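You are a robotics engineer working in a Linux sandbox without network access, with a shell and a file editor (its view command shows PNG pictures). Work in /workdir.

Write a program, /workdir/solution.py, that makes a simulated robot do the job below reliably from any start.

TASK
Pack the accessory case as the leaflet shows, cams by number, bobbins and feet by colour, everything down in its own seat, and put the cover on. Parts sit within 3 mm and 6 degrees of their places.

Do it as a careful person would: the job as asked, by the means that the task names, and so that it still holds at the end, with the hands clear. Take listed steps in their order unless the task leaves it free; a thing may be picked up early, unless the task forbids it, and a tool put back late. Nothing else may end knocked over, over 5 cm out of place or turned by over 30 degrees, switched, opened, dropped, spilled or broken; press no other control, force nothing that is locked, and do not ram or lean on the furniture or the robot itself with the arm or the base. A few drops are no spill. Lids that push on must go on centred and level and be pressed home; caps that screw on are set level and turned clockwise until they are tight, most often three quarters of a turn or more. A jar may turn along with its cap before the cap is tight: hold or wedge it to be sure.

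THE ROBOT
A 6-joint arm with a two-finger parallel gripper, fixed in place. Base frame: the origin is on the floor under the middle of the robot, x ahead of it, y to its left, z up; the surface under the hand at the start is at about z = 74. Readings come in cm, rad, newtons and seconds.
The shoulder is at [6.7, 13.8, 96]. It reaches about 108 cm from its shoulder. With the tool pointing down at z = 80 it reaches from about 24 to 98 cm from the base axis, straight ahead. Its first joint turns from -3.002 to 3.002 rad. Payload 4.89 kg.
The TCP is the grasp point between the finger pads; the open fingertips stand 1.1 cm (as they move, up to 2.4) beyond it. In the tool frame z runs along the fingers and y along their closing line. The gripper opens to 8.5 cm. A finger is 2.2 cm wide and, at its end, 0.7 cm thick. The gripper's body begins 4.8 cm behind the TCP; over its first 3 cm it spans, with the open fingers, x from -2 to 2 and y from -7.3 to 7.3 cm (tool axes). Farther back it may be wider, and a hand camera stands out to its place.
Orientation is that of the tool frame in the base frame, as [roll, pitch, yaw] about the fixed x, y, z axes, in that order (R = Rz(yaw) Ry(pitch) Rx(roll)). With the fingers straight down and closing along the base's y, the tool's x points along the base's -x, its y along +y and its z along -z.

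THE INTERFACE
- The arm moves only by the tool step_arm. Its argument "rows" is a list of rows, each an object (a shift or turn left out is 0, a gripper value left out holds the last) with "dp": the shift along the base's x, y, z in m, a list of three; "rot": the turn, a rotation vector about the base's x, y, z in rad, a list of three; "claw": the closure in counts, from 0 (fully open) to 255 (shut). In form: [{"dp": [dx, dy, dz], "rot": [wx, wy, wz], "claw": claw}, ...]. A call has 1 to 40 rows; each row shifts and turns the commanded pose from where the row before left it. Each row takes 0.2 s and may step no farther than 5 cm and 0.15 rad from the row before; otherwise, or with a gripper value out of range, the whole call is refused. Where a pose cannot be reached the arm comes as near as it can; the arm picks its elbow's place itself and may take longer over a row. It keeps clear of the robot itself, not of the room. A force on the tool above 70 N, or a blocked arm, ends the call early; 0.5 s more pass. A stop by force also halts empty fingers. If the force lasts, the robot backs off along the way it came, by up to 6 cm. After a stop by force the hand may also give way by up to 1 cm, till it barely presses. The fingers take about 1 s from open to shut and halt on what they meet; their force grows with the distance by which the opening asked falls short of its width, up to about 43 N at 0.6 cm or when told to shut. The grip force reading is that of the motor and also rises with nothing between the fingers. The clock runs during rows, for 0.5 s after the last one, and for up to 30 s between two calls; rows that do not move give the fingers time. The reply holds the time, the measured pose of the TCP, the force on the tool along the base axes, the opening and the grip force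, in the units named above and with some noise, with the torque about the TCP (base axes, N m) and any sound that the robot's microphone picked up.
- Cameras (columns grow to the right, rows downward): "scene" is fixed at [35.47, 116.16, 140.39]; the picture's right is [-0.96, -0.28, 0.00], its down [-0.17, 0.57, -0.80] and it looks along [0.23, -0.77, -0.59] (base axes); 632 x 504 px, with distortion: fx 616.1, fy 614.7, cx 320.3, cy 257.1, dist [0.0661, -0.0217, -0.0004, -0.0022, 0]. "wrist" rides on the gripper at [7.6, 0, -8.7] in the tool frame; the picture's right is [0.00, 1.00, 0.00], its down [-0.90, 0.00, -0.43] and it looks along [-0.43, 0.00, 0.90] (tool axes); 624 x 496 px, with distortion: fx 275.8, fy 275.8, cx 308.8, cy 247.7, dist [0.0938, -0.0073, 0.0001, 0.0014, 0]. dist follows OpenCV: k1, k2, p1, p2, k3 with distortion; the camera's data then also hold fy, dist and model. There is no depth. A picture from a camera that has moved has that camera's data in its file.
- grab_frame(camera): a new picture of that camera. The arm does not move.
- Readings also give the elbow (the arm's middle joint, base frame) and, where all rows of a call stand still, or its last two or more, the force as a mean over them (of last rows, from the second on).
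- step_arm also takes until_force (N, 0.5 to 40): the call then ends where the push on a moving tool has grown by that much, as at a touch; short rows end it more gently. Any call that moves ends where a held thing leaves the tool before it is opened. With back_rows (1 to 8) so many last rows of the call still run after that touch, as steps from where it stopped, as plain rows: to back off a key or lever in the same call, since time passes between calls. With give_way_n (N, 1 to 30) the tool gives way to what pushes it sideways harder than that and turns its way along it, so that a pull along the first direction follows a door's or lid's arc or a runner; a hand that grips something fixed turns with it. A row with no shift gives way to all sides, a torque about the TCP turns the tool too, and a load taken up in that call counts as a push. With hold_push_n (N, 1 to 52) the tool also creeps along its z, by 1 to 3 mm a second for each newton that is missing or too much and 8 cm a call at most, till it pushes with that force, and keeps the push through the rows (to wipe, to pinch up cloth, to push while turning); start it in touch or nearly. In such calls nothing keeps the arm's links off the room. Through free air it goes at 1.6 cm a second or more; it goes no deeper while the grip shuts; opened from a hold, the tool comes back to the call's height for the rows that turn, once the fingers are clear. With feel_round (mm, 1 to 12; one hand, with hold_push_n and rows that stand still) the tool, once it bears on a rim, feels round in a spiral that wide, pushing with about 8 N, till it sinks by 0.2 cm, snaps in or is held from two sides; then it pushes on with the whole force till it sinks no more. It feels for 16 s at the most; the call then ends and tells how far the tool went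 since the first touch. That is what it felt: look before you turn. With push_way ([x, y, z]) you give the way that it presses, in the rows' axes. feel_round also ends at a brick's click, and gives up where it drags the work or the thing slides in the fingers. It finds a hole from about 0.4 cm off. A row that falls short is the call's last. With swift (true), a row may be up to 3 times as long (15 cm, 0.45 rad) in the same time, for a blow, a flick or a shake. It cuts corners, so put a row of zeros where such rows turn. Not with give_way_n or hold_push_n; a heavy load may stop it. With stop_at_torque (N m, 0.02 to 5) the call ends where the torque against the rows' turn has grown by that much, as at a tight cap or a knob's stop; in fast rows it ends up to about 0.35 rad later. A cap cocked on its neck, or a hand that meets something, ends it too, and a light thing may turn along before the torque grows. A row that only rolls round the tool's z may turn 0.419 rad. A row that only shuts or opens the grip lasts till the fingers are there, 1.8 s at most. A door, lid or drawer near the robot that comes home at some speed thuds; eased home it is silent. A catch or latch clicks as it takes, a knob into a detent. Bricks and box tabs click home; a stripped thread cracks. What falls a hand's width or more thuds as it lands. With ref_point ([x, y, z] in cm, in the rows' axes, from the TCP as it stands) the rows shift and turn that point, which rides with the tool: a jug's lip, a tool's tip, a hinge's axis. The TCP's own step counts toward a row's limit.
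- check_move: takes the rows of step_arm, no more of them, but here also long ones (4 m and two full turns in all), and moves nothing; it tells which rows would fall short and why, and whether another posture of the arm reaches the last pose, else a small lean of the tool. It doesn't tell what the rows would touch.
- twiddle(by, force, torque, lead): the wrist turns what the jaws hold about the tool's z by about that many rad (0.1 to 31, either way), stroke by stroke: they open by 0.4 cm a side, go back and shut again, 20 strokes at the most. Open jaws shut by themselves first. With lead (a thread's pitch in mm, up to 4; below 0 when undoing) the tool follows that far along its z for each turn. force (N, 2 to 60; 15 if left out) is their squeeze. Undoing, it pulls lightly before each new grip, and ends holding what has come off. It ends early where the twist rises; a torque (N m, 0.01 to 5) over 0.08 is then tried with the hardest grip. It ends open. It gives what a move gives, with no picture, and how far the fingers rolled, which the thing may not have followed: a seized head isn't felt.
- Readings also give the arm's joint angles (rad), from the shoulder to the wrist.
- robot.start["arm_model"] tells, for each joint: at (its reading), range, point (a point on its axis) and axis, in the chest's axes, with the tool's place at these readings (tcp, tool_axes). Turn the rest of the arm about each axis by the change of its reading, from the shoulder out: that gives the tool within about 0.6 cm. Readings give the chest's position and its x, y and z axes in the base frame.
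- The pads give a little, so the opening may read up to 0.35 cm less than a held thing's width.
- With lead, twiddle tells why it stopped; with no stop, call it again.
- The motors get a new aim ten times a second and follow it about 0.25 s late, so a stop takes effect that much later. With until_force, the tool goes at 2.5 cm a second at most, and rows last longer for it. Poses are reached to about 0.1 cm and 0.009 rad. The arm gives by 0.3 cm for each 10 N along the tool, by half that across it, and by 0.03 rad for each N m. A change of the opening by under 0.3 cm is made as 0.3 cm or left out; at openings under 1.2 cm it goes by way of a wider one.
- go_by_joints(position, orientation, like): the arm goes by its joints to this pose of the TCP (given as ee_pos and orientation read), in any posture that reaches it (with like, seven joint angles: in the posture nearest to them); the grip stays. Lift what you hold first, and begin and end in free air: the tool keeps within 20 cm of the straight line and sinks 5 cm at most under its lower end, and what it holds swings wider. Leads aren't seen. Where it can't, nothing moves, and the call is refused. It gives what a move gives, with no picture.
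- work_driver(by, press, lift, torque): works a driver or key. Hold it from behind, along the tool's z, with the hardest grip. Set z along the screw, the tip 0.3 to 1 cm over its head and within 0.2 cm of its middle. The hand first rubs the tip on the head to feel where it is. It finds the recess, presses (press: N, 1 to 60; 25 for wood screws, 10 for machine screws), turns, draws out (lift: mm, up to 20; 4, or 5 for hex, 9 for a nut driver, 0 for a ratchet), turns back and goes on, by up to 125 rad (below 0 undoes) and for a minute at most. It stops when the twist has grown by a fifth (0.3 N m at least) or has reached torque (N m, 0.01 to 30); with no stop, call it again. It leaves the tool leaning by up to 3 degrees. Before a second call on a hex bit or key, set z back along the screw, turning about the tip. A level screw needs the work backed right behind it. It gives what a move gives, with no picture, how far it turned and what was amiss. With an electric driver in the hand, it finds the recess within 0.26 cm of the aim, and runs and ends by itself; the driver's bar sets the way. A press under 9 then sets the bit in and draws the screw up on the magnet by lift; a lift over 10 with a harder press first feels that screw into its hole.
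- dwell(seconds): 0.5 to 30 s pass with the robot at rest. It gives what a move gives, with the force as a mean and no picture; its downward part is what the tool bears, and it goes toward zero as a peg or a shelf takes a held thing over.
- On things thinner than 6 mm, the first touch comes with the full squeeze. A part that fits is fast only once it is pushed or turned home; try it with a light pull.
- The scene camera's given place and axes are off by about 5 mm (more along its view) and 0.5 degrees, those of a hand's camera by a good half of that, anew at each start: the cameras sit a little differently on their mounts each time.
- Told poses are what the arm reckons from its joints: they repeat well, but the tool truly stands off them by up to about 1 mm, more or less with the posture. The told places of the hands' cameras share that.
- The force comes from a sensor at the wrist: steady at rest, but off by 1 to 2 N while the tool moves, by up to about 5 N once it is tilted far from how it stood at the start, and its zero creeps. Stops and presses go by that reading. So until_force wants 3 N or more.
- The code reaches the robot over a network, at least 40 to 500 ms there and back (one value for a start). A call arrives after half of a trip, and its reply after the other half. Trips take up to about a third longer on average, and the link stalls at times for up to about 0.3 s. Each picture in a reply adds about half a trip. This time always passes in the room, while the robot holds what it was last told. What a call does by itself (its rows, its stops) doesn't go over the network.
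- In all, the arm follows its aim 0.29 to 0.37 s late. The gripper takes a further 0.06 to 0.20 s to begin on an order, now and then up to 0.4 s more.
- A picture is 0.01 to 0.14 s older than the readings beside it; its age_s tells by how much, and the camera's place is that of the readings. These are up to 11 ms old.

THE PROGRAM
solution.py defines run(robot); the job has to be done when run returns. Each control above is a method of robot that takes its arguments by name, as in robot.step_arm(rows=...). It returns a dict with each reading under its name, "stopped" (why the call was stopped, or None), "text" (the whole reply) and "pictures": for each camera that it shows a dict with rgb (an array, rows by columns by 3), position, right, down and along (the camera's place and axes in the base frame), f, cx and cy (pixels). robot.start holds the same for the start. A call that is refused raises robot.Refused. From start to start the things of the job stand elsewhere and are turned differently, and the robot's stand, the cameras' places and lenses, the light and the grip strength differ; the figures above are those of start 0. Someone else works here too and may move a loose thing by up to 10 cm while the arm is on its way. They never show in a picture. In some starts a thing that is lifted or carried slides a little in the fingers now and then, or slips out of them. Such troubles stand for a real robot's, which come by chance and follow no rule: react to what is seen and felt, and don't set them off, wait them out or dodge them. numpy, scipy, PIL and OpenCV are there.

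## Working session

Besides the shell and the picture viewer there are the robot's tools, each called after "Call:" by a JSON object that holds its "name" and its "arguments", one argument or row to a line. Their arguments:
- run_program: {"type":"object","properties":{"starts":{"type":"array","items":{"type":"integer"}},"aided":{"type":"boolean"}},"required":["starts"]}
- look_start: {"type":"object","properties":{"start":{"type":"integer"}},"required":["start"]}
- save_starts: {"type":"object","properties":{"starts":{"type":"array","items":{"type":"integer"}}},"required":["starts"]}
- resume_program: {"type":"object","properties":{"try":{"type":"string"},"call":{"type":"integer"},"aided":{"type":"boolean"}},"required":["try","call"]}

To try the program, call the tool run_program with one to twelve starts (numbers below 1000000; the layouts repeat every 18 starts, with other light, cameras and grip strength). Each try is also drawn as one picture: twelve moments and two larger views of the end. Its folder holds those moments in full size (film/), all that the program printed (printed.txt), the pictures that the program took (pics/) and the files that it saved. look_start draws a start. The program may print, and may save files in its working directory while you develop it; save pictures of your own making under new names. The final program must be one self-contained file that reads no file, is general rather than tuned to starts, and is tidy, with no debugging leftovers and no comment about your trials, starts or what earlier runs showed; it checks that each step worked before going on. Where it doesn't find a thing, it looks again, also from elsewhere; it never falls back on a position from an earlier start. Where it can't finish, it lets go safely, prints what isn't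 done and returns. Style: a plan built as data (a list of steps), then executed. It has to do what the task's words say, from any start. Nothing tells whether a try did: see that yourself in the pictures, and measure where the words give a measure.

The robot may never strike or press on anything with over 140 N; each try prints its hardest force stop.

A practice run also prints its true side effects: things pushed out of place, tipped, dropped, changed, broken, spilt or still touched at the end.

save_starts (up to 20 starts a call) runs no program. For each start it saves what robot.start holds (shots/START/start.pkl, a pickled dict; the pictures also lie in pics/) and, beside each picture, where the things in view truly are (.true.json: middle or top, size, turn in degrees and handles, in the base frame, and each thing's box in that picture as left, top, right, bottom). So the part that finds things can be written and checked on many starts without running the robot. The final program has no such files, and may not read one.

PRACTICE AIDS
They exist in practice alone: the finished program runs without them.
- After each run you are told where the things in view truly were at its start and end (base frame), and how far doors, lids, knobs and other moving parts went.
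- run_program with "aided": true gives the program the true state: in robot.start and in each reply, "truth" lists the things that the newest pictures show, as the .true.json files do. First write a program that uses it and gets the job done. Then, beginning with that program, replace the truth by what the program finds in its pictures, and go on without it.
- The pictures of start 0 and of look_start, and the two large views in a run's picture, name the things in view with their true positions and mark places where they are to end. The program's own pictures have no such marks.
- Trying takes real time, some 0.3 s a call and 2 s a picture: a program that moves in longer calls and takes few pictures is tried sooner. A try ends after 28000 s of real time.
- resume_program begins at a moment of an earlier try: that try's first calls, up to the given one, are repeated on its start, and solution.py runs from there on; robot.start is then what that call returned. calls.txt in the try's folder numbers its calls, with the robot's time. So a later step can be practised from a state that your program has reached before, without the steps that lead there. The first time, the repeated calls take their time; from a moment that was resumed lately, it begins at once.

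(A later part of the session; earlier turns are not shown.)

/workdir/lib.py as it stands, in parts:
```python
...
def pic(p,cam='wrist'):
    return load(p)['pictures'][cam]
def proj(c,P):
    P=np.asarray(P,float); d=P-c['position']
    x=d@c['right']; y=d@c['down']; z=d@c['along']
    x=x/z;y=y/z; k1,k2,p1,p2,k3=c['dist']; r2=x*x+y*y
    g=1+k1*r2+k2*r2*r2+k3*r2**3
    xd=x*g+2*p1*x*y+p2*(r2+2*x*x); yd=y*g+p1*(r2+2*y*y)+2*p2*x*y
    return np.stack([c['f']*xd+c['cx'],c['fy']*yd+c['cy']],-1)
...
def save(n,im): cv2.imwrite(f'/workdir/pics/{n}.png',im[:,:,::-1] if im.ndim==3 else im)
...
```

View /workdir/pics/t.png

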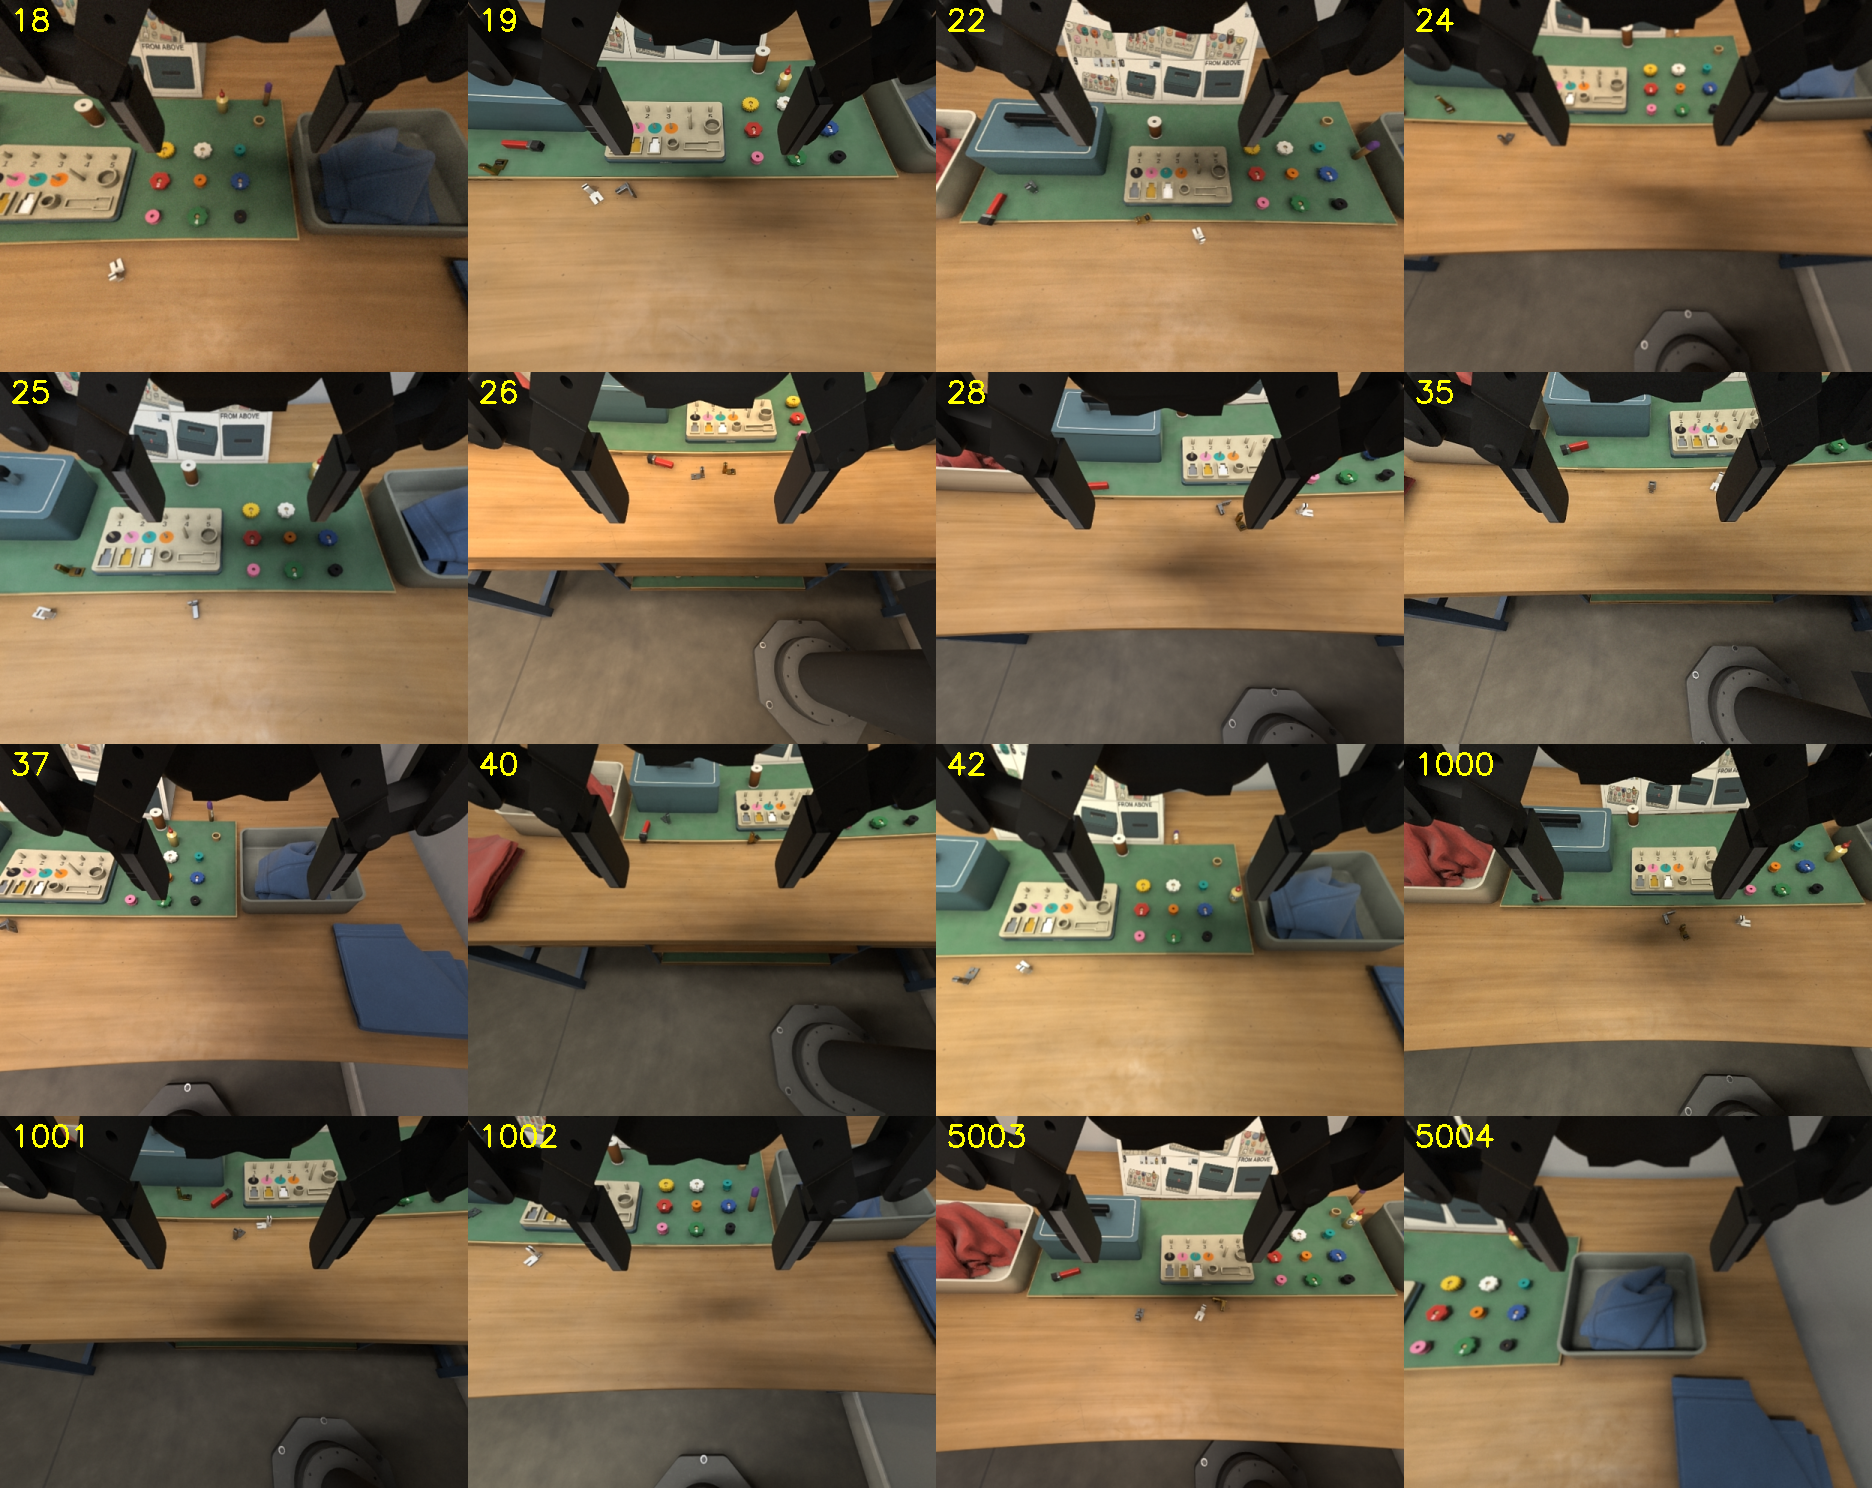

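```bash
mkdir -p /workdir/src; cd /workdir/src; cat > p1_geom.py <<'EOF'
"""Pack the sewing accessory case as its leaflet shows and put the cover on.

Lengths are in cm and angles in rad; a pose is a 4x4 matrix. Every thing is a small solid model
that is fitted to the edges in the hand camera's pictures. PLAN lists the steps, Packer does them.
"""
import itertools
from dataclasses import dataclass, field
from functools import lru_cache

import cv2
import numpy as np
from scipy import ndimage
from scipy.spatial import ConvexHull
from scipy.spatial.transform import Rotation

# ------------------------------------------------------------------------------------- geometry

X, Y, Z = np.eye(3)


def pose(p=(0, 0, 0), R=None):
    T = np.eye(4)
    T[:3, 3] = p
    if R is not None:
        T[:3, :3] = R
    return T


def turn(rotvec):
    return cv2.Rodrigues(np.asarray(rotvec, float))[0]


def rotvec(R):
    return Rotation.from_matrix(R[:3, :3]).as_rotvec()


def twist(x):
    return pose(x[:3], turn(x[3:6]))


def inv(T):
    return pose(-T[:3, :3].T @ T[:3, 3], T[:3, :3].T)


def carry(T, points):
    return np.asarray(points, float) @ T[:3, :3].T + T[:3, 3]


def shifted(T, by):
    return pose(by) @ T


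def wrap(angle):
    return (angle + np.pi) % (2 * np.pi) - np.pi


def norm(v):
    return np.linalg.norm(v, axis=-1)


def unit(v):
    return v / (norm(v)[..., None] + 1e-12)


def angle_between(a, b):
    return float(np.arccos(np.clip(unit(a) @ unit(b), -1, 1)))


def swing(a, b):
    """The rotation vector of the least turn that brings direction a to direction b."""
    return unit(np.cross(a, b)) * angle_between(a, b)


def heading(T):
    return float(np.arctan2(T[1, 0], T[0, 0]))


def circle(x, y, z, r, n, start=0.0, end=2 * np.pi):
    a = start + (end - start) * (np.arange(n) + 0.5) / n
    return np.c_[x + r * np.cos(a), y + r * np.sin(a), np.full(n, z)]


def corners(xs, ys, zs):
    return np.array(list(itertools.product(xs, ys, zs)), float)


class Convex:
    """A convex solid, given by points that span it."""

    def __init__(self, points):
        hull = ConvexHull(points)
        self.points = hull.points[hull.vertices]
        self.triangles = hull.points[hull.simplices]
        planes = np.unique(hull.equations.round(6), axis=0)
        self.normals, self.offsets = planes[:, :3], planes[:, 3]
        self.middle = self.points.mean(0)
        self.radius = norm(self.points - self.middle).max()

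    def distance(self, points):
        """A lower bound of the signed distance."""
        return (points @ self.normals.T + self.offsets).max(-1)

    def hides(self, points, eye, grow):
        ray = eye - points
        along = np.clip(((self.middle - points) * ray).sum(1) / (ray * ray).sum(1), 0, 1)
        hidden = norm(points + along[:, None] * ray - self.middle) < self.radius + abs(grow)
        depth = points[hidden] @ self.normals.T + self.offsets - grow
        rate = ray[hidden] @ self.normals.T
        t = -depth / np.where(abs(rate) < 1e-9, 1e-9, rate)
        enter = np.where(rate <= -1e-9, t, 0).max(1, initial=0)
        leave = np.where(rate > -1e-9, t, 1).min(1, initial=1)
        hidden[hidden] = enter < leave
        return hidden

    def skin(self, step):
        """Points all over the surface, about a step apart."""
        points = []
        for tri in self.triangles:
            a, b, c = np.roll(tri, -int(norm(tri - np.roll(tri, 1, 0)).argmin()), 0)
            for s in np.linspace(0, 1, int(norm(c - a) / step) + 2):
                end = a + s * (c - a)
                points.append(np.linspace(b, end, int(norm(end - b) / step) + 2))
        points = np.vstack(points)
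        keep = np.unique((points / step).round(), axis=0, return_index=True)[1]
        return np.vstack([self.points, points[keep]])


class Shape:
    """A thing's solids, and the edges of it that can show in a picture."""

    def __init__(self, step=0.15):
        self.step = step
        self.solids, self.cones = [], []
        self.points, self.tangents = np.zeros((0, 3)), np.zeros((0, 3))

    def add_edges(self, points, tangents):
        self.points = np.vstack([self.points, points])
        self.tangents = np.vstack([self.tangents, tangents])

    def samples(self, a, b):
        a, b = np.asarray(a, float), np.asarray(b, float)
        n = max(1, int(norm(b - a) / self.step + 0.137))
        return a + np.outer((np.arange(n) + 0.5) / n, b - a), np.tile(unit(b - a), (n, 1))

    def line(self, a, b):
        self.add_edges(*self.samples(a, b))

    def outline(self, xy, z):
        for a, b in zip(xy, xy[1:] + xy[:1]):
            self.line((*a, z), (*b, z))

    def ring(self, x, y, z, r, start=0.0, end=2 * np.pi):
        points = circle(x, y, z, r, max(3, int(r * (end - start) / self.step + 0.137)), start, end)
        self.add_edges(points, unit(np.cross(Z, points - (x, y, z))))

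    def rounded(self, a, b, r, z):
        """The outline of a rectangle with half sides a and b and round corners."""
        for k, (sx, sy) in enumerate([(1, 1), (-1, 1), (-1, -1), (1, -1)]):
            self.ring(sx * (a - r), sy * (b - r), z, r, k * np.pi / 2, (k + 1) * np.pi / 2)
        for s in (1, -1):
            self.line((r - a, s * b, z), (a - r, s * b, z))
            self.line((s * a, r - b, z), (s * a, b - r, z))

    def block(self, xs, ys, zs):
        self.solids.append(Convex(corners(xs, ys, zs)))

    def box(self, xs, ys, zs):
        self.block(xs, ys, zs)
        for a, b in itertools.combinations(corners(xs, ys, zs), 2):
            if np.count_nonzero(a != b) == 1:
                self.line(a, b)

    def slab(self, a, b, r, zs):
        self.solids.append(Convex(np.vstack([circle(x, y, z, r, 12) for x, y, z in
                                             corners((r - a, a - r), (r - b, b - r), zs)])))

    def cone(self, z0, r0, z1, r1, x=0.0, y=0.0, sides=True):
        self.solids.append(Convex(np.vstack([circle(x, y, z0, r0, 16), circle(x, y, z1, r1, 16)])))
        if sides:
            self.cones.append((x, y, z0, r0, z1, r1))

    def edges(self, eye):
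        """The points and tangents of the edges that the shape itself does not hide from the eye."""
        found = [(self.points, self.tangents)]
        for x, y, z0, r0, z1, r1 in self.cones:
            dx, dy, dz = eye - (x, y, z0)
            cosine = (r0 - (r0 - r1) / (z1 - z0) * dz) / (np.hypot(dx, dy) + 1e-9)
            if abs(cosine) < 1:
                for a in np.arctan2(dy, dx) + np.arccos(cosine) * np.array([1, -1]):
                    out = np.array([np.cos(a), np.sin(a), 0])
                    found.append(self.samples((x, y, z0) + r0 * out, (x, y, z1) + r1 * out))
        points, tangents = (np.vstack(a) for a in zip(*found))
        seen = ~self.hides(points, eye, -0.012)
        return points[seen], tangents[seen]

    def hides(self, points, eye, grow):
        hidden = np.zeros(len(points), bool)
        for solid in self.solids:
            hidden |= solid.hides(points, eye, grow)
        return hidden

    def distance(self, points):
        return np.min([solid.distance(points) for solid in self.solids], 0)

    @lru_cache(maxsize=None)
    def hull(self):
        return Convex(np.vstack([solid.points for solid in self.solids]))

    @lru_cache(maxsize=None)
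    def skin(self):
        return np.vstack([solid.skin(min(0.8, max(0.25, solid.radius / 8))) for solid in self.solids])


# --------------------------------------------------------------------------------------- the hand

OPEN_GAP = 8.53
PAD_HALF = 1.1
DOWN = np.diag([-1.0, 1.0, -1.0])
CAMERA = pose((7.63, 0, -8.75), np.array([[0, 1, 0], [-0.9026, 0, -0.4305], [-0.4305, 0, 0.9026]]).T)


def tip_reach(gap):
    """How far the fingertips stand beyond the TCP at this opening."""
    return float(np.sqrt(5.7 ** 2 - ((gap - 1.27) / 2) ** 2)) - 3.28


@lru_cache(maxsize=None)
def _hand(gap):
    hand, inner, tip = Shape(), gap / 2, tip_reach(gap)

    def link(half, outline):
        for side in (1, -1):
            hand.solids.append(Convex([(x, side * y, z) for x in (-half, half) for y, z in outline]))

    link(PAD_HALF, [(inner, tip), (inner + 0.75, tip), (inner + 1.45, tip - 3.75), (inner, tip - 3.75)])
    link(1.95, [(inner + 0.1, tip - 3.75), (inner + 1.5, tip - 3.75), (inner + 1.5, tip - 4.9), (2.0, -8.0),
                (0.6, -7.3), (inner + 0.1, tip - 4.6)])
    link(1.35, [(inner + 0.4, tip - 3.5), (inner + 1.5, tip - 3.5), (inner + 3.2, tip - 4.7),
                (6.3 + 0.12 * gap, -6.2 - 0.25 * gap), (3.5, -9.0)])
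    hand.block((-2.0, 2.0), (-4.0, 4.0), (-8.5, -6.0))
    hand.cone(-15.0, 4.0, -7.5, 4.0)
    hand.cone(-24.0, 4.6, -15.0, 4.6)
    hand.solids.append(Convex(np.vstack([carry(CAMERA, corners((-2.3, 2.3), (-2.3, 2.3), (-3.8, -0.3))),
                                         corners((3.0,), (-1.5, 1.5), (-14.0, -11.0))])))
    return hand


def hand_shape(gap):
    """The gripper with its camera, in the tool frame."""
    return _hand(round(float(np.clip(gap, 0, OPEN_GAP)) * 20) / 20)

EOF
cat > p3_vision.py <<'EOF'

# --------------------------------------------------------------------------------------- pictures

class View:
    """One picture. A picture of the hand camera also holds the tool's pose and the fingers' opening."""

    def __init__(self, picture, tool=None, gap=OPEN_GAP, mount=None):
        self.rgb = cv2.GaussianBlur(np.asarray(picture["rgb"], np.float32), (0, 0), 0.6)
        self.focal = np.array([picture["f"], picture.get("fy", picture["f"])], float)
        self.centre = np.array([picture["cx"], picture["cy"]], float)
        self.dist = np.array(picture.get("dist", np.zeros(5)), float)
        self.tool, self.gap = tool, gap
        if tool is None:
            self.camera = pose(picture["position"], np.c_[picture["right"], picture["down"], picture["along"]])
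        else:
            self.camera = tool @ mount

    def lens(self, points):
        """Pixels of points that are given in the camera's frame."""
        depth = np.maximum(points[..., 2], 0.5)
        x, y = np.clip(points[..., 0] / depth, -2, 2), np.clip(points[..., 1] / depth, -2, 2)
        k1, k2, p1, p2, k3 = self.dist
        r2 = x * x + y * y
        gain = 1 + r2 * (k1 + r2 * (k2 + r2 * k3))
        return np.stack([x * gain + 2 * p1 * x * y + p2 * (r2 + 2 * x * x),
                         y * gain + 2 * p2 * x * y + p1 * (r2 + 2 * y * y)], -1) * self.focal + self.centre

    def pixels(self, points):
        return self.lens(carry(inv(self.camera), points))

    def inside(self, uv, border=4):
        return ((uv > border) & (uv < np.array(self.rgb.shape[1::-1]) - 1 - border)).all(-1)

    def sample(self, uv, image=None):
        uv = np.asarray(uv, np.float32)
        image = self.rgb if image is None else image
        if not uv.size:
            return np.zeros(uv.shape[:-1] + image.shape[2:], np.float32)
        grid = uv.reshape(len(uv), -1, 2)
        out = cv2.remap(image, grid, None, cv2.INTER_LINEAR, borderMode=cv2.BORDER_REPLICATE)
        return out.reshape(uv.shape[:-1] + image.shape[2:])

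    def sees(self, points, others=()):
        """Which points lie in the picture, not hidden by the hand or by the (shape, pose) pairs given."""
        seen = self.inside(self.pixels(points))
        screens = [(shape, T, 0.08) for shape, T in others]
        if self.tool is not None:
            screens.append((hand_shape(self.gap), self.tool, 0.06))
        for shape, T, grow in screens:
            back = inv(T)
            seen[seen] = ~shape.hides(carry(back, points[seen]), carry(back, self.camera[:3, 3]), grow)
        return seen

    def edges(self, shape, T, others=()):
        """A shape's visible edge points in its own frame, with their pixels and normals in the picture."""
        points, tangents = shape.edges(carry(inv(T), self.camera[:3, 3]))
        seen = self.sees(carry(T, points), others)
        points, tangents = points[seen], tangents[seen]
        uv = self.pixels(carry(T, points))
        along = self.pixels(carry(T, points + 0.05 * tangents)) - uv
        long = norm(along) > 0.3 * np.median(norm(along)) if len(along) else np.zeros(0, bool)
        return points[long], uv[long], unit(along[long])[:, ::-1] * (1, -1)

    def nearest_edges(self, uv, normals, reach):
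        """How far along each normal the likeliest edge lies (px), and how clear it is (0 to 1)."""
        steps = np.arange(-np.ceil(reach) - 1.5, np.ceil(reach) + 1.6, 0.5)
        line = uv[:, None] + steps[:, None] * normals[:, None]
        side = (normals[:, ::-1] * (1, -1))[:, None]
        profile = sum(self.sample(line + s * side) for s in (-1, 0, 1)) / 3
        slope = norm(profile[:, 2:] - profile[:, :-2]) / (norm(profile).mean(1, keepdims=True) + 30)
        before, here, after = slope[:, :-2], slope[:, 1:-1], slope[:, 2:]
        steps = steps[2:-2]
        clear = np.where((here >= before) & (here > after), here ** 2 / (here ** 2 + 0.035 ** 2), 0)
        best = (clear * here ** 0.3 * np.exp(-(steps / reach) ** 2)).argmax(1)
        before, here, after, clear = (a[np.arange(len(best)), best] for a in (before, here, after, clear))
        peak = np.clip(0.25 * (before - after) / np.minimum(before - 2 * here + after, -1e-9), -0.25, 0.25)
        return steps[best] + peak, clear


@dataclass
class Sighting:
    """A shape in a view; place(x) gives the camera's pose and the shape's for the unknowns x."""
    view: View
    shape: Shape
    place: callable
    others: list = ()


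def fit_edges(sightings, spread, reaches, x=None):
    """Find the unknowns, each about zero with the spread given, that lay the shapes on the pictures' edges.

    Returns them, the share of the edge points that found an edge, and the number of those points.
    """
    spread = np.asarray(spread, float)
    x = np.zeros(len(spread)) if x is None else np.array(x, float)
    share, count = 0.0, 0
    for reach in reaches:
        slopes, misses, weights = [], [], []
        for s in sightings:
            camera, T = s.place(x)
            here = inv(camera) @ T
            points, uv, normals = s.view.edges(s.shape, s.view.camera @ here, s.others)
            miss, clear = s.view.nearest_edges(uv, normals, reach)
            slope = np.zeros((len(uv), len(x)))
            for i, step in enumerate(np.eye(len(x)) * 1e-4):
                camera, T = s.place(x + step)
                there = inv(camera) @ T
                if not np.array_equal(here, there):
                    slope[:, i] = ((s.view.lens(carry(there, points)) - uv) * normals).sum(1) / 1e-4
            slopes.append(slope)
            misses.append(miss)
            weights.append(clear)
        slope, miss, clear = np.vstack(slopes), np.concatenate(misses), np.concatenate(weights)
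        step = np.zeros(len(x))
        for _ in range(5):
            weight = 0.5 * clear / (1 + ((miss - slope @ step) / (0.4 * reach)) ** 2) ** 2
            step = np.linalg.solve(slope.T * weight @ slope + np.diag(spread ** -2),
                                   slope.T * weight @ miss - x / spread ** 2)
        x = x + step
        count = len(miss)
        share = float((clear * np.exp(-((miss - slope @ step) / 1.3) ** 2)).sum() / max(count, 1))
    return x, share, count
EOF
cd ..; cat > measure.py <<'EOF'
import sys,time
exec(open('/workdir/src/p1_geom.py').read()); exec(open('/workdir/src/p3_vision.py').read())
import lib
from scipy.optimize import least_squares
np.set_printoptions(precision=3,suppress=True,linewidth=170)
def told(c): 
    U,_,Vt=np.linalg.svd(np.c_[c['right'],c['down'],c['along']]); return pose(c['position'],U@Vt)
def mkview(path,D=np.eye(4),gap=OPEN_GAP):
    c=lib.pic(path); return View(c,told(c)@inv(CAMERA),gap,CAMERA@D)
def overlay(v,items,T0=None,size=None,f=3):
    im=np.clip(v.rgb*(150/np.percentile(v.rgb,90)),0,255).astype(np.uint8); im=cv2.resize(im,None,fx=f,fy=f,interpolation=cv2.INTER_CUBIC)
    for shape,T in items:
        _,uv,n=v.edges(shape,T)
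        for p in uv: cv2.circle(im,tuple(np.round((p+.5)*f-.5).astype(int)),1,(255,0,255),-1)
    if size:
        c=(v.pixels(T0)+.5)*f; im=cv2.getRectSubPix(im,(size,size),tuple(map(float,c)))
    return im[::-1,::-1]
def fit_dims(build,P,views,T,free_pose,D=None,fit_cam=False,reaches=(3,2,2,1.5,1.5,1.5),arm=0.0,fixed=()):
    """dims P (dict), pose twist, camera correction, per-view shift"""
    keys=[k for k in P if k not in fixed]; nk=len(keys); nv=len(views)
    x=np.r_[[P[k] for k in keys],np.zeros(12+3*nv)]; x0=x.copy()
    sp=np.r_[np.full(nk,.3),np.where(free_pose,1.,1e-6),np.r_[[.4]*3,[.01]*3] if fit_cam else np.full(6,1e-6),np.full(3*nv,max(arm,1e-6))]
    cams=[v.camera.copy() for v in views]
    def rel(x,i): return inv(pose(x[nk+12+3*i:nk+15+3*i])@cams[i]@twist(x[nk+6:nk+12]))@T@twist(x[nk:nk+6])
    def allpts(shape,eye):
        h=shape.hides; shape.hides=lambda p,e,g:np.zeros(len(p),bool); r=shape.edges(eye); shape.hides=h; return r
    for reach in reaches:
        mk=lambda x:build({**P,**dict(zip(keys,x[:nk]))})
        S=mk(x); Ss=[mk(x+1e-4*np.eye(len(x))[j]) for j in range(nk)]
        J=[];M=[];W=[]
        for i,v in enumerate(views):
            H=rel(x,i); eye=inv(H)[:3,3]; p,t=allpts(S,eye)
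            ok=~S.hides(p,eye,-.012)&v.sees(carry(v.camera@H,p))
            uv=v.lens(carry(H,p[ok])); al=v.lens(carry(H,p[ok]+.05*t[ok]))-uv; n=unit(al)[:,::-1]*(1,-1)
            m,c=v.nearest_edges(uv,n,reach); Ji=np.zeros((len(uv),len(x)))
            for j in range(len(x)):
                if j<nk:
                    q=allpts(Ss[j],eye)[0]
                    if len(q)!=len(p): continue
                    u2=v.lens(carry(H,q[ok]))
                else: u2=v.lens(carry(rel(x+1e-4*np.eye(len(x))[j],i),p[ok]))
                Ji[:,j]=((u2-uv)*n).sum(1)/1e-4
            J.append(Ji);M.append(m);W.append(c)
        J=np.vstack(J);M=np.concatenate(M);W=np.concatenate(W);d=np.zeros(len(x))
        for _ in range(6):
            w=W/(1+((M-J@d)/(.4*reach))**2)**2
            d=np.linalg.solve(J.T*w@J+np.diag(sp**-2),J.T*w@M-(x-x0)/sp**2)
        x=x+d; r=M-J@d
    print('n',len(r),'med',np.median(abs(r)).round(3),'share',(W*np.exp(-(r/1.3)**2)).mean().round(3))
    return {**P,**{k:round(float(a),3) for k,a in zip(keys,x[:nk])}},T@twist(x[nk:nk+6]),x[nk+6:nk+12],x[nk+12:].reshape(-1,3)
EOF
cat > m_tray.py <<'EOF'
from measure import *
def tray(P,full=True):
    s=Shape(0.3); g=type('o',(),P)
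    s.rounded(g.a,g.b,g.r,0); s.slab(g.a,g.b,g.r,(-g.t,0))
    for k in range(4):
        s.ring(P[f'b{k}'],g.bv,0,g.dr); s.cone(0,g.pr,g.ph,g.pr,P[f'b{k}'],g.bv,sides=full)
    if not full: return s
    s.rounded(g.A,g.B,g.R,-g.t); s.rounded(g.A,g.B,g.R,-g.T); s.slab(g.A,g.B,g.R,(-g.T,-g.t))
    for k in range(5):
        u=g.c0+(k-2)*g.cp; s.cone(0,g.cr,g.ch,g.cr,u,g.cv); s.cone(g.ch,g.cr,g.cH,g.cR,u,g.cv,sides=False); s.ring(u,g.cv,g.cH,g.cR); s.ring(u,g.cv,0,g.cr)
    for k in range(4):
        s.ring(P[f'b{k}'],g.bv,g.pH,g.pR); s.ring(P[f'b{k}'],g.bv,0,g.pr)
    s.cone(0,g.rr,g.rh,g.rr,g.ru,g.rv); s.ring(g.ru,g.rv,g.rH,g.rR); s.ring(g.ru,g.rv,0,g.rr)
    for n in 'ot':
        u,v,h,ro,ri=[P[n+k] for k in ('u','v','h','ro','ri')]
        s.cone(0,ro,h,ro,u,v); s.ring(u,v,h,ro); s.ring(u,v,h,ri); s.ring(u,v,0,ro)
    for k in range(3):
        u=P[f'f{k}']; s.box((u-g.fo,u+g.fo),(g.fo0,g.fo1),(0,g.fh))
        s.outline([(u-g.fw,g.fv0),(u+g.fw,g.fv0),(u+g.fw,g.fv1),(u+g.fn,g.fv1),(u+g.fn,g.fv2),(u-g.fn,g.fv2),(u-g.fn,g.fv1),(u-g.fw,g.fv1)],g.fh)
    for w,zs in ((0,(g.kh,)),(g.kw,(0,g.kh))):
        for z in zs:
            s.outline([(g.k0-w,g.kv-g.kn-w),(g.k1-w,g.kv-g.kn-w),(g.k1-w,g.kv-g.kb-w),(g.k2+w,g.kv-g.kb-w),(g.k2+w,g.kv+g.kb+w),(g.k1-w,g.kv+g.kb+w),(g.k1-w,g.kv+g.kn+w),(g.k0-w,g.kv+g.kn+w)],z)
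    s.block((g.k0-g.kw,g.k2),(g.kv-g.kn-g.kw,g.kv+g.kn+g.kw),(0,g.kh)); s.block((g.k1-g.kw,g.k2+g.kw),(g.kv-g.kb-g.kw,g.kv+g.kb+g.kw),(0,g.kh))
    return s
P=dict(a=10.8,b=6.75,r=.8,t=.8,A=11.1,B=7.05,R=1.1,T=1.6,b0=-8.8,b1=-5.6,b2=-2.45,b3=.7,bv=0,dr=1.33,pr=.25,ph=1.1,pH=1.35,pR=.17,
 c0=0,cp=4.2,cv=4.4,cr=.41,ch=.9,cH=1.2,cR=.27,ru=4.45,rv=0,rr=.33,rh=3.1,rH=3.4,rR=.22,ou=8.7,ov=0,oh=1.2,oro=1.62,ori=1.42,tu=1.35,tv=-4.2,th=1.2,tro=1.1,tri=.9,
 f0=-8.7,f1=-5.3,f2=-1.9,fo=1.16,fo0=-6.1,fo1=-2.3,fh=.45,fw=.92,fn=.56,fv0=-5.87,fv1=-3.62,fv2=-2.52,k0=3.58,k1=7.8,k2=9.85,kv=-4.35,kn=.63,kb=.92,kw=.24,kh=.45)
if __name__=='__main__':
    names=[f'runs/005_start0/c{k}.pkl' for k in range(19)]
    views=[mkview(n) for n in names]
    T=pose((64.5,39,76.8),turn(-Z*np.pi/2))
    S=tray(P,False)
    x,sh,n=fit_edges([Sighting(v,S,lambda x,v=v:(v.camera@twist(x[6:]),T@twist(x))) for v in views[:16]],[1,1,1,1e-6,1e-6,.1,.4,.4,.4,.01,.01,.01],[10,8,6,4,3,2]);print(x,sh,n)
    T=T@twist(x);D=twist(x[6:]); views=[mkview(n,D) for n in names]
    P,T,d,arm=fit_dims(tray,P,views,T,[0,0,1,0,0,1],fit_cam=True,arm=0.03,reaches=(3,3,2,2,1.5,1.5))
    P,T,d2,arm=fit_dims(tray,P,[mkview(n,D@twist(d)) for n in names],T,[1,1,1,0,0,1],fit_cam=True,arm=0.03,reaches=(2,1.5,1.5),fixed=('c0','bv'))
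    D=D@twist(d)@twist(d2)
    print(P);print(T[:3,3],np.degrees(heading(T)),D[:3,3],rotvec(D)*1000);print(arm.T)
    import pickle;pickle.dump((P,T,D),open('tray5.pkl','wb'))
    views=[mkview(n,D) for n in names]
    lib.save('t',np.vstack([overlay(views[k],[(tray(P),T)])[330:1050] for k in (1,6)]))
EOF
time python3 m_tray.py
```

```text
[-0.075  0.02   0.164  0.     0.     0.001  0.132 -0.067 -0.177  0.002 -0.004 -0.002] 0.7206270666184562 4730
n 0 med nan share nan
n 0 med nan share nan
{'a': 10.8, 'b': 6.75, 'r': 0.8, 't': 0.8, 'A': 11.1, 'B': 7.05, 'R': 1.1, 'T': 1.6, 'b0': -8.8, 'b1': -5.6, 'b2': -2.45, 'b3': 0.7, 'bv': 0.0, 'dr': 1.33, 'pr': 0.25, 'ph': 1.1, 'pH': 1.35, 'pR': 0.17, 'c0': 0.0, 'cp': 4.2, 'cv': 4.4, 'cr': 0.41, 'ch': 0.9, 'cH': 1.2, 'cR': 0.27, 'ru': 4.45, 'rv': 0.0, 'rr': 0.33, 'rh': 3.1, 'rH': 3.4, 'rR': 0.22, 'ou': 8.7, 'ov': 0.0, 'oh': 1.2, 'oro': 1.62, 'ori': 1.42, 'tu': 1.35, 'tv': -4.2, 'th': 1.2, 'tro': 1.1, 'tri': 0.9, 'f0': -8.7, 'f1': -5.3, 'f2': -1.9, 'fo': 1.16, 'fo0': -6.1, 'fo1': -2.3, 'fh': 0.45, 'fw': 0.92, 'fn': 0.56, 'fv0': -5.87, 'fv1': -3.62, 'fv2': -2.52, 'k0': 3.58, 'k1': 7.8, 'k2': 9.85, 'kv': -4.35, 'kn': 0.63, 'kb': 0.92, 'kw': 0.24, 'kh': 0.45}
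[64.52  39.075 76.964] -89.93647292196293 [ 0.132 -0.067 -0.177] [ 1.958 -4.154 -1.51 ]
[[0. 0. 0. 0. 0. 0. 0. 0. 0. 0. 0. 0. 0. 0. 0. 0. 0. 0. 0.]
 [0. 0. 0. 0. 0. 0. 0. 0. 0. 0. 0. 0. 0. 0. 0. 0. 0. 0. 0.]
 [0. 0. 0. 0. 0. 0. 0. 0. 0. 0. 0. 0. 0. 0. 0. 0. 0. 0. 0.]]
numpy/_core/fromnumeric.py:3860: RuntimeWarning: Mean of empty slice.
  return _methods._mean(a, axis=axis, dtype=dtype,
numpy/_core/_methods.py:144: RuntimeWarning: invalid value encountered in scalar divide
  ret = ret.dtype.type(ret / rcount)
/workdir/measure.py:49: RuntimeWarning: Mean of empty slice.
  print('n',len(r),'med',np.median(abs(r)).round(3),'share',(W*np.exp(-(r/1.3)**2)).mean().round(3))

real	0m18.132s
user	0m17.252s
sys	0m0.527s
```

View /workdir/pics/t.png

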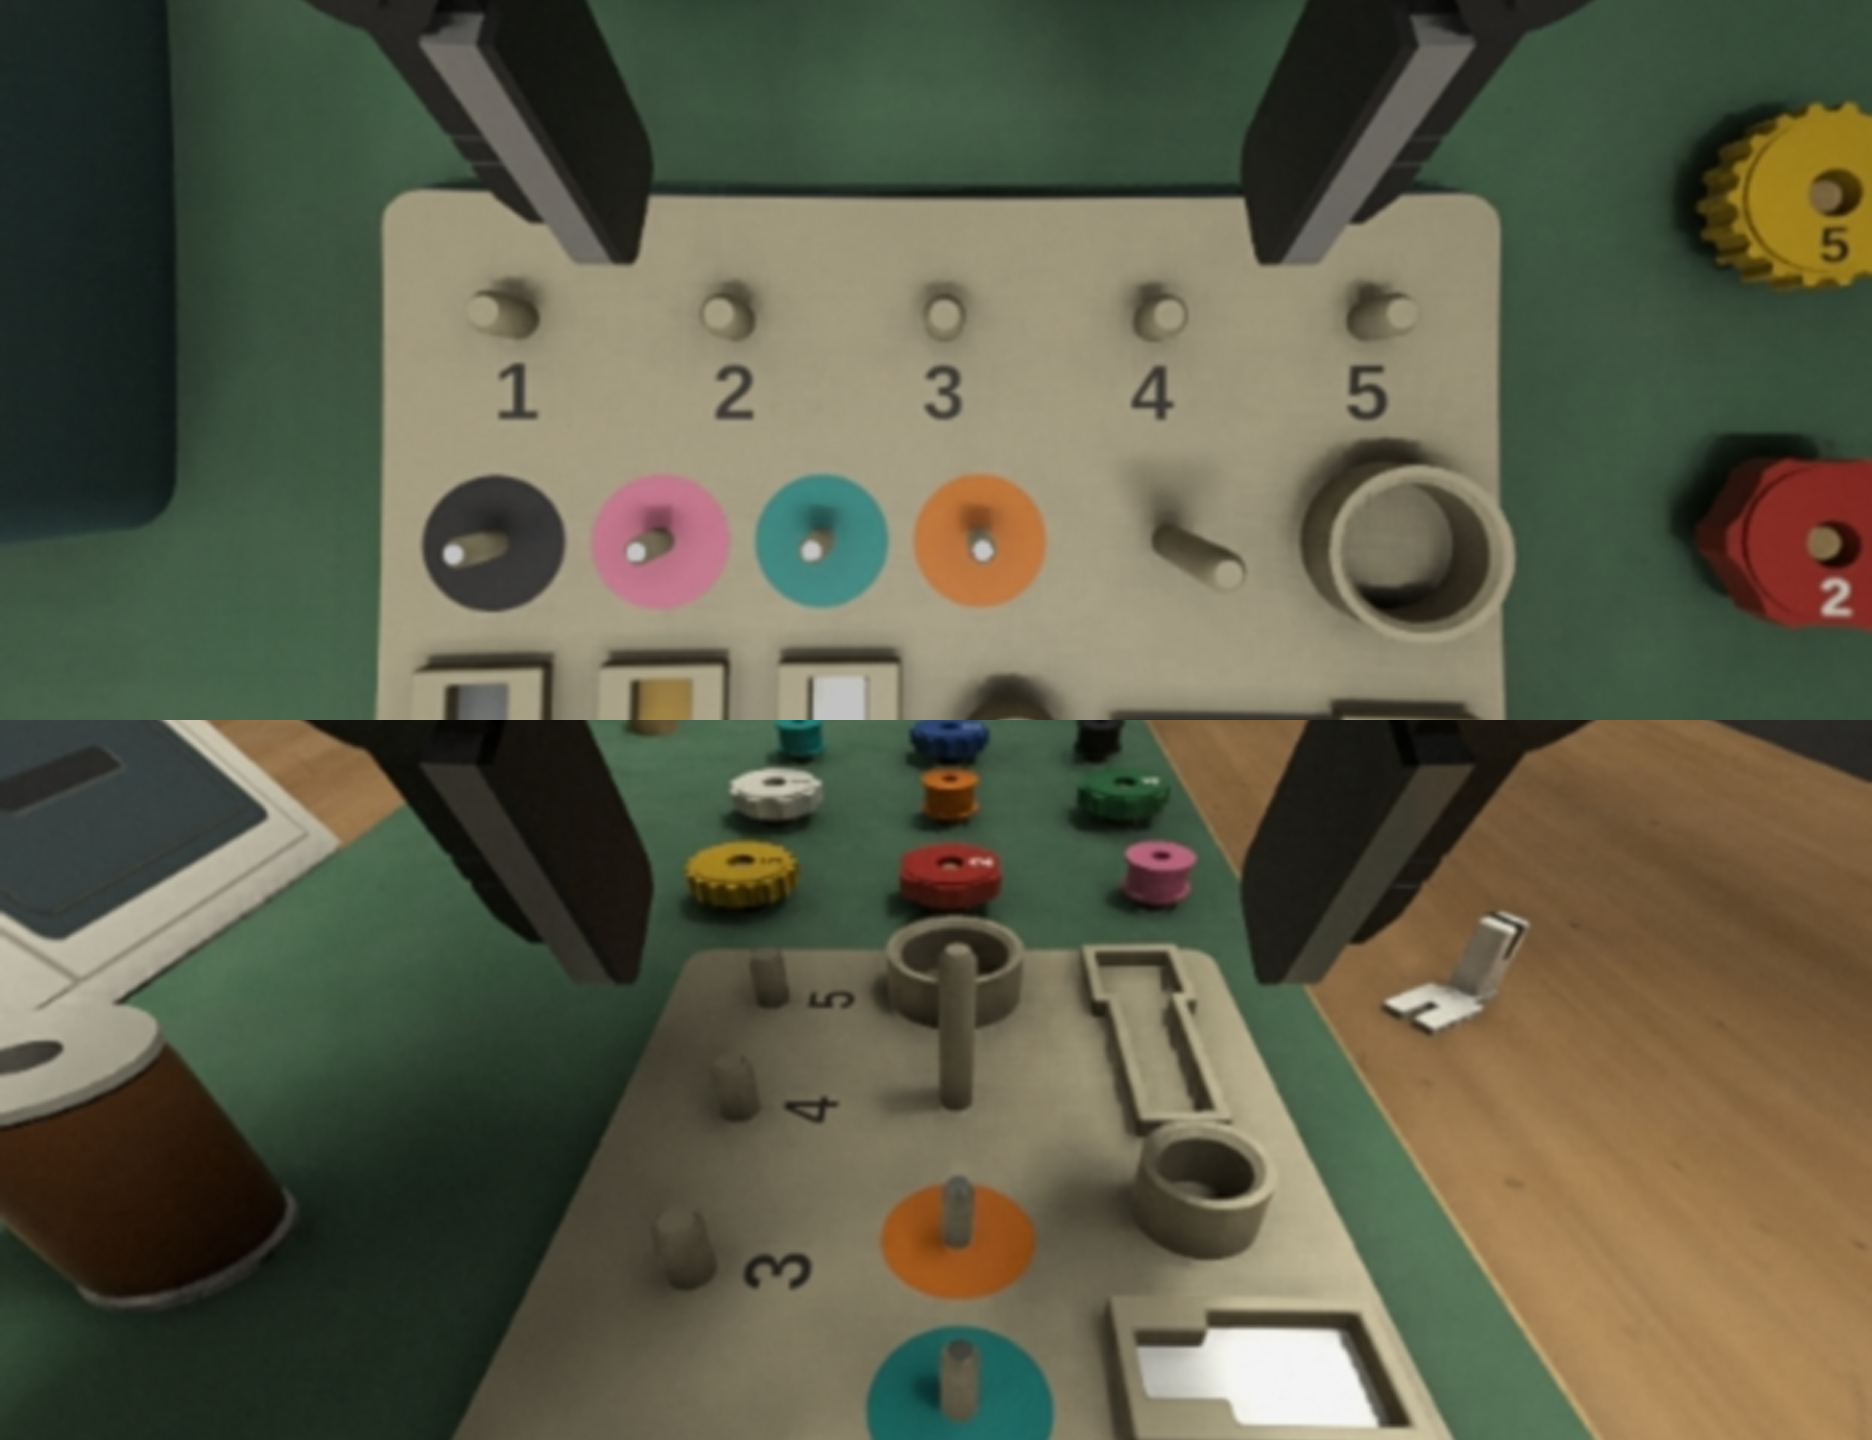

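```bash
cd /workdir; python3 - <<'EOF'
s=open('src/p1_geom.py').read()
s=s.replace("def _hand(gap):","def _hand(gap, whole):")
s=s.replace("""    hand.cone(-24.0, 4.6, -15.0, 4.6)
    hand.solids.append(Convex(np.vstack([carry(CAMERA, corners((-2.3, 2.3), (-2.3, 2.3), (-3.8, -0.3))),
                                         corners((3.0,), (-1.5, 1.5), (-14.0, -11.0))])))
""","""    if whole:
        hand.cone(-24.0, 4.6, -15.0, 4.6)
        hand.solids.append(Convex(np.vstack([carry(CAMERA, corners((-2.3, 2.3), (-2.3, 2.3), (-3.8, 0.0))),
                                             corners((3.0,), (-1.5, 1.5), (-14.0, -11.0))])))
""")
s=s.replace('''def hand_shape(gap):
    """The gripper with its camera, in the tool frame."""
    return _hand(round(float(np.clip(gap, 0, OPEN_GAP)) * 20) / 20)''','''def hand_shape(gap, whole=True):
    """The gripper in the tool frame; whole, with the wrist and the camera."""
    return _hand(round(float(np.clip(gap, 0, OPEN_GAP)) * 20) / 20, whole)''')
open('src/p1_geom.py','w').write(s)
s=open('src/p3_vision.py').read()
s=s.replace("hand_shape(self.gap), self.tool","hand_shape(self.gap, False), self.tool")
open('src/p3_vision.py','w').write(s)
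EOF
time python3 m_tray.py
```

```text
[-0.075  0.02   0.164  0.     0.     0.001  0.132 -0.067 -0.177  0.002 -0.004 -0.002] 0.7206270666184562 4730
n 19667 med 0.175 share 0.81
n 19750 med 0.168 share 0.811
{'a': 10.629, 'b': 6.628, 'r': 0.731, 't': 0.853, 'A': 10.976, 'B': 6.976, 'R': 0.992, 'T': 1.608, 'b0': -8.602, 'b1': -5.499, 'b2': -2.389, 'b3': 0.713, 'bv': -0.096, 'dr': 1.296, 'pr': 0.256, 'ph': 1.1, 'pH': 1.303, 'pR': 0.152, 'c0': 0.007, 'cp': 4.103, 'cv': 4.208, 'cr': 0.396, 'ch': 0.9, 'cH': 1.193, 'cR': 0.262, 'ru': 4.412, 'rv': -0.092, 'rr': 0.334, 'rh': 3.1, 'rH': 3.397, 'rR': 0.204, 'ou': 8.511, 'ov': -0.093, 'oh': 1.203, 'oro': 1.567, 'ori': 1.39, 'tu': 1.31, 'tv': -4.194, 'th': 1.204, 'tro': 1.067, 'tri': 0.887, 'f0': -8.603, 'f1': -5.297, 'f2': -1.998, 'fo': 1.14, 'fo0': -5.909, 'fo1': -2.362, 'fh': 0.457, 'fw': 0.903, 'fn': 0.554, 'fv0': -5.744, 'fv1': -3.704, 'fv2': -2.363, 'k0': 3.453, 'k1': 7.639, 'k2': 9.72, 'kv': -4.199, 'kn': 0.641, 'kb': 0.937, 'kw': 0.175, 'kh': 0.449}
[64.527 39.072 76.905] -89.93300705222286 [ 0.054 -0.144  0.165] [-0.605 -0.51  -0.683]
[[ 0.005 -0.005  0.01  -0.005  0.006  0.005  0.005  0.008 -0.015  0.021 -0.015  0.011 -0.007  0.005 -0.013 -0.007 -0.003  0.01  -0.016]
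 [-0.009 -0.002  0.003  0.    -0.012 -0.01   0.02   0.016 -0.019 -0.001  0.008  0.004 -0.002 -0.008  0.012  0.012  0.013 -0.015 -0.011]
 [ 0.007 -0.009 -0.009  0.014  0.001 -0.001  0.001  0.022 -0.014  0.019 -0.008  0.    -0.009 -0.001 -0.026  0.014  0.006 -0.011  0.004]]
real	0m20.422s
user	0m21.983s
sys	0m0.276s
```

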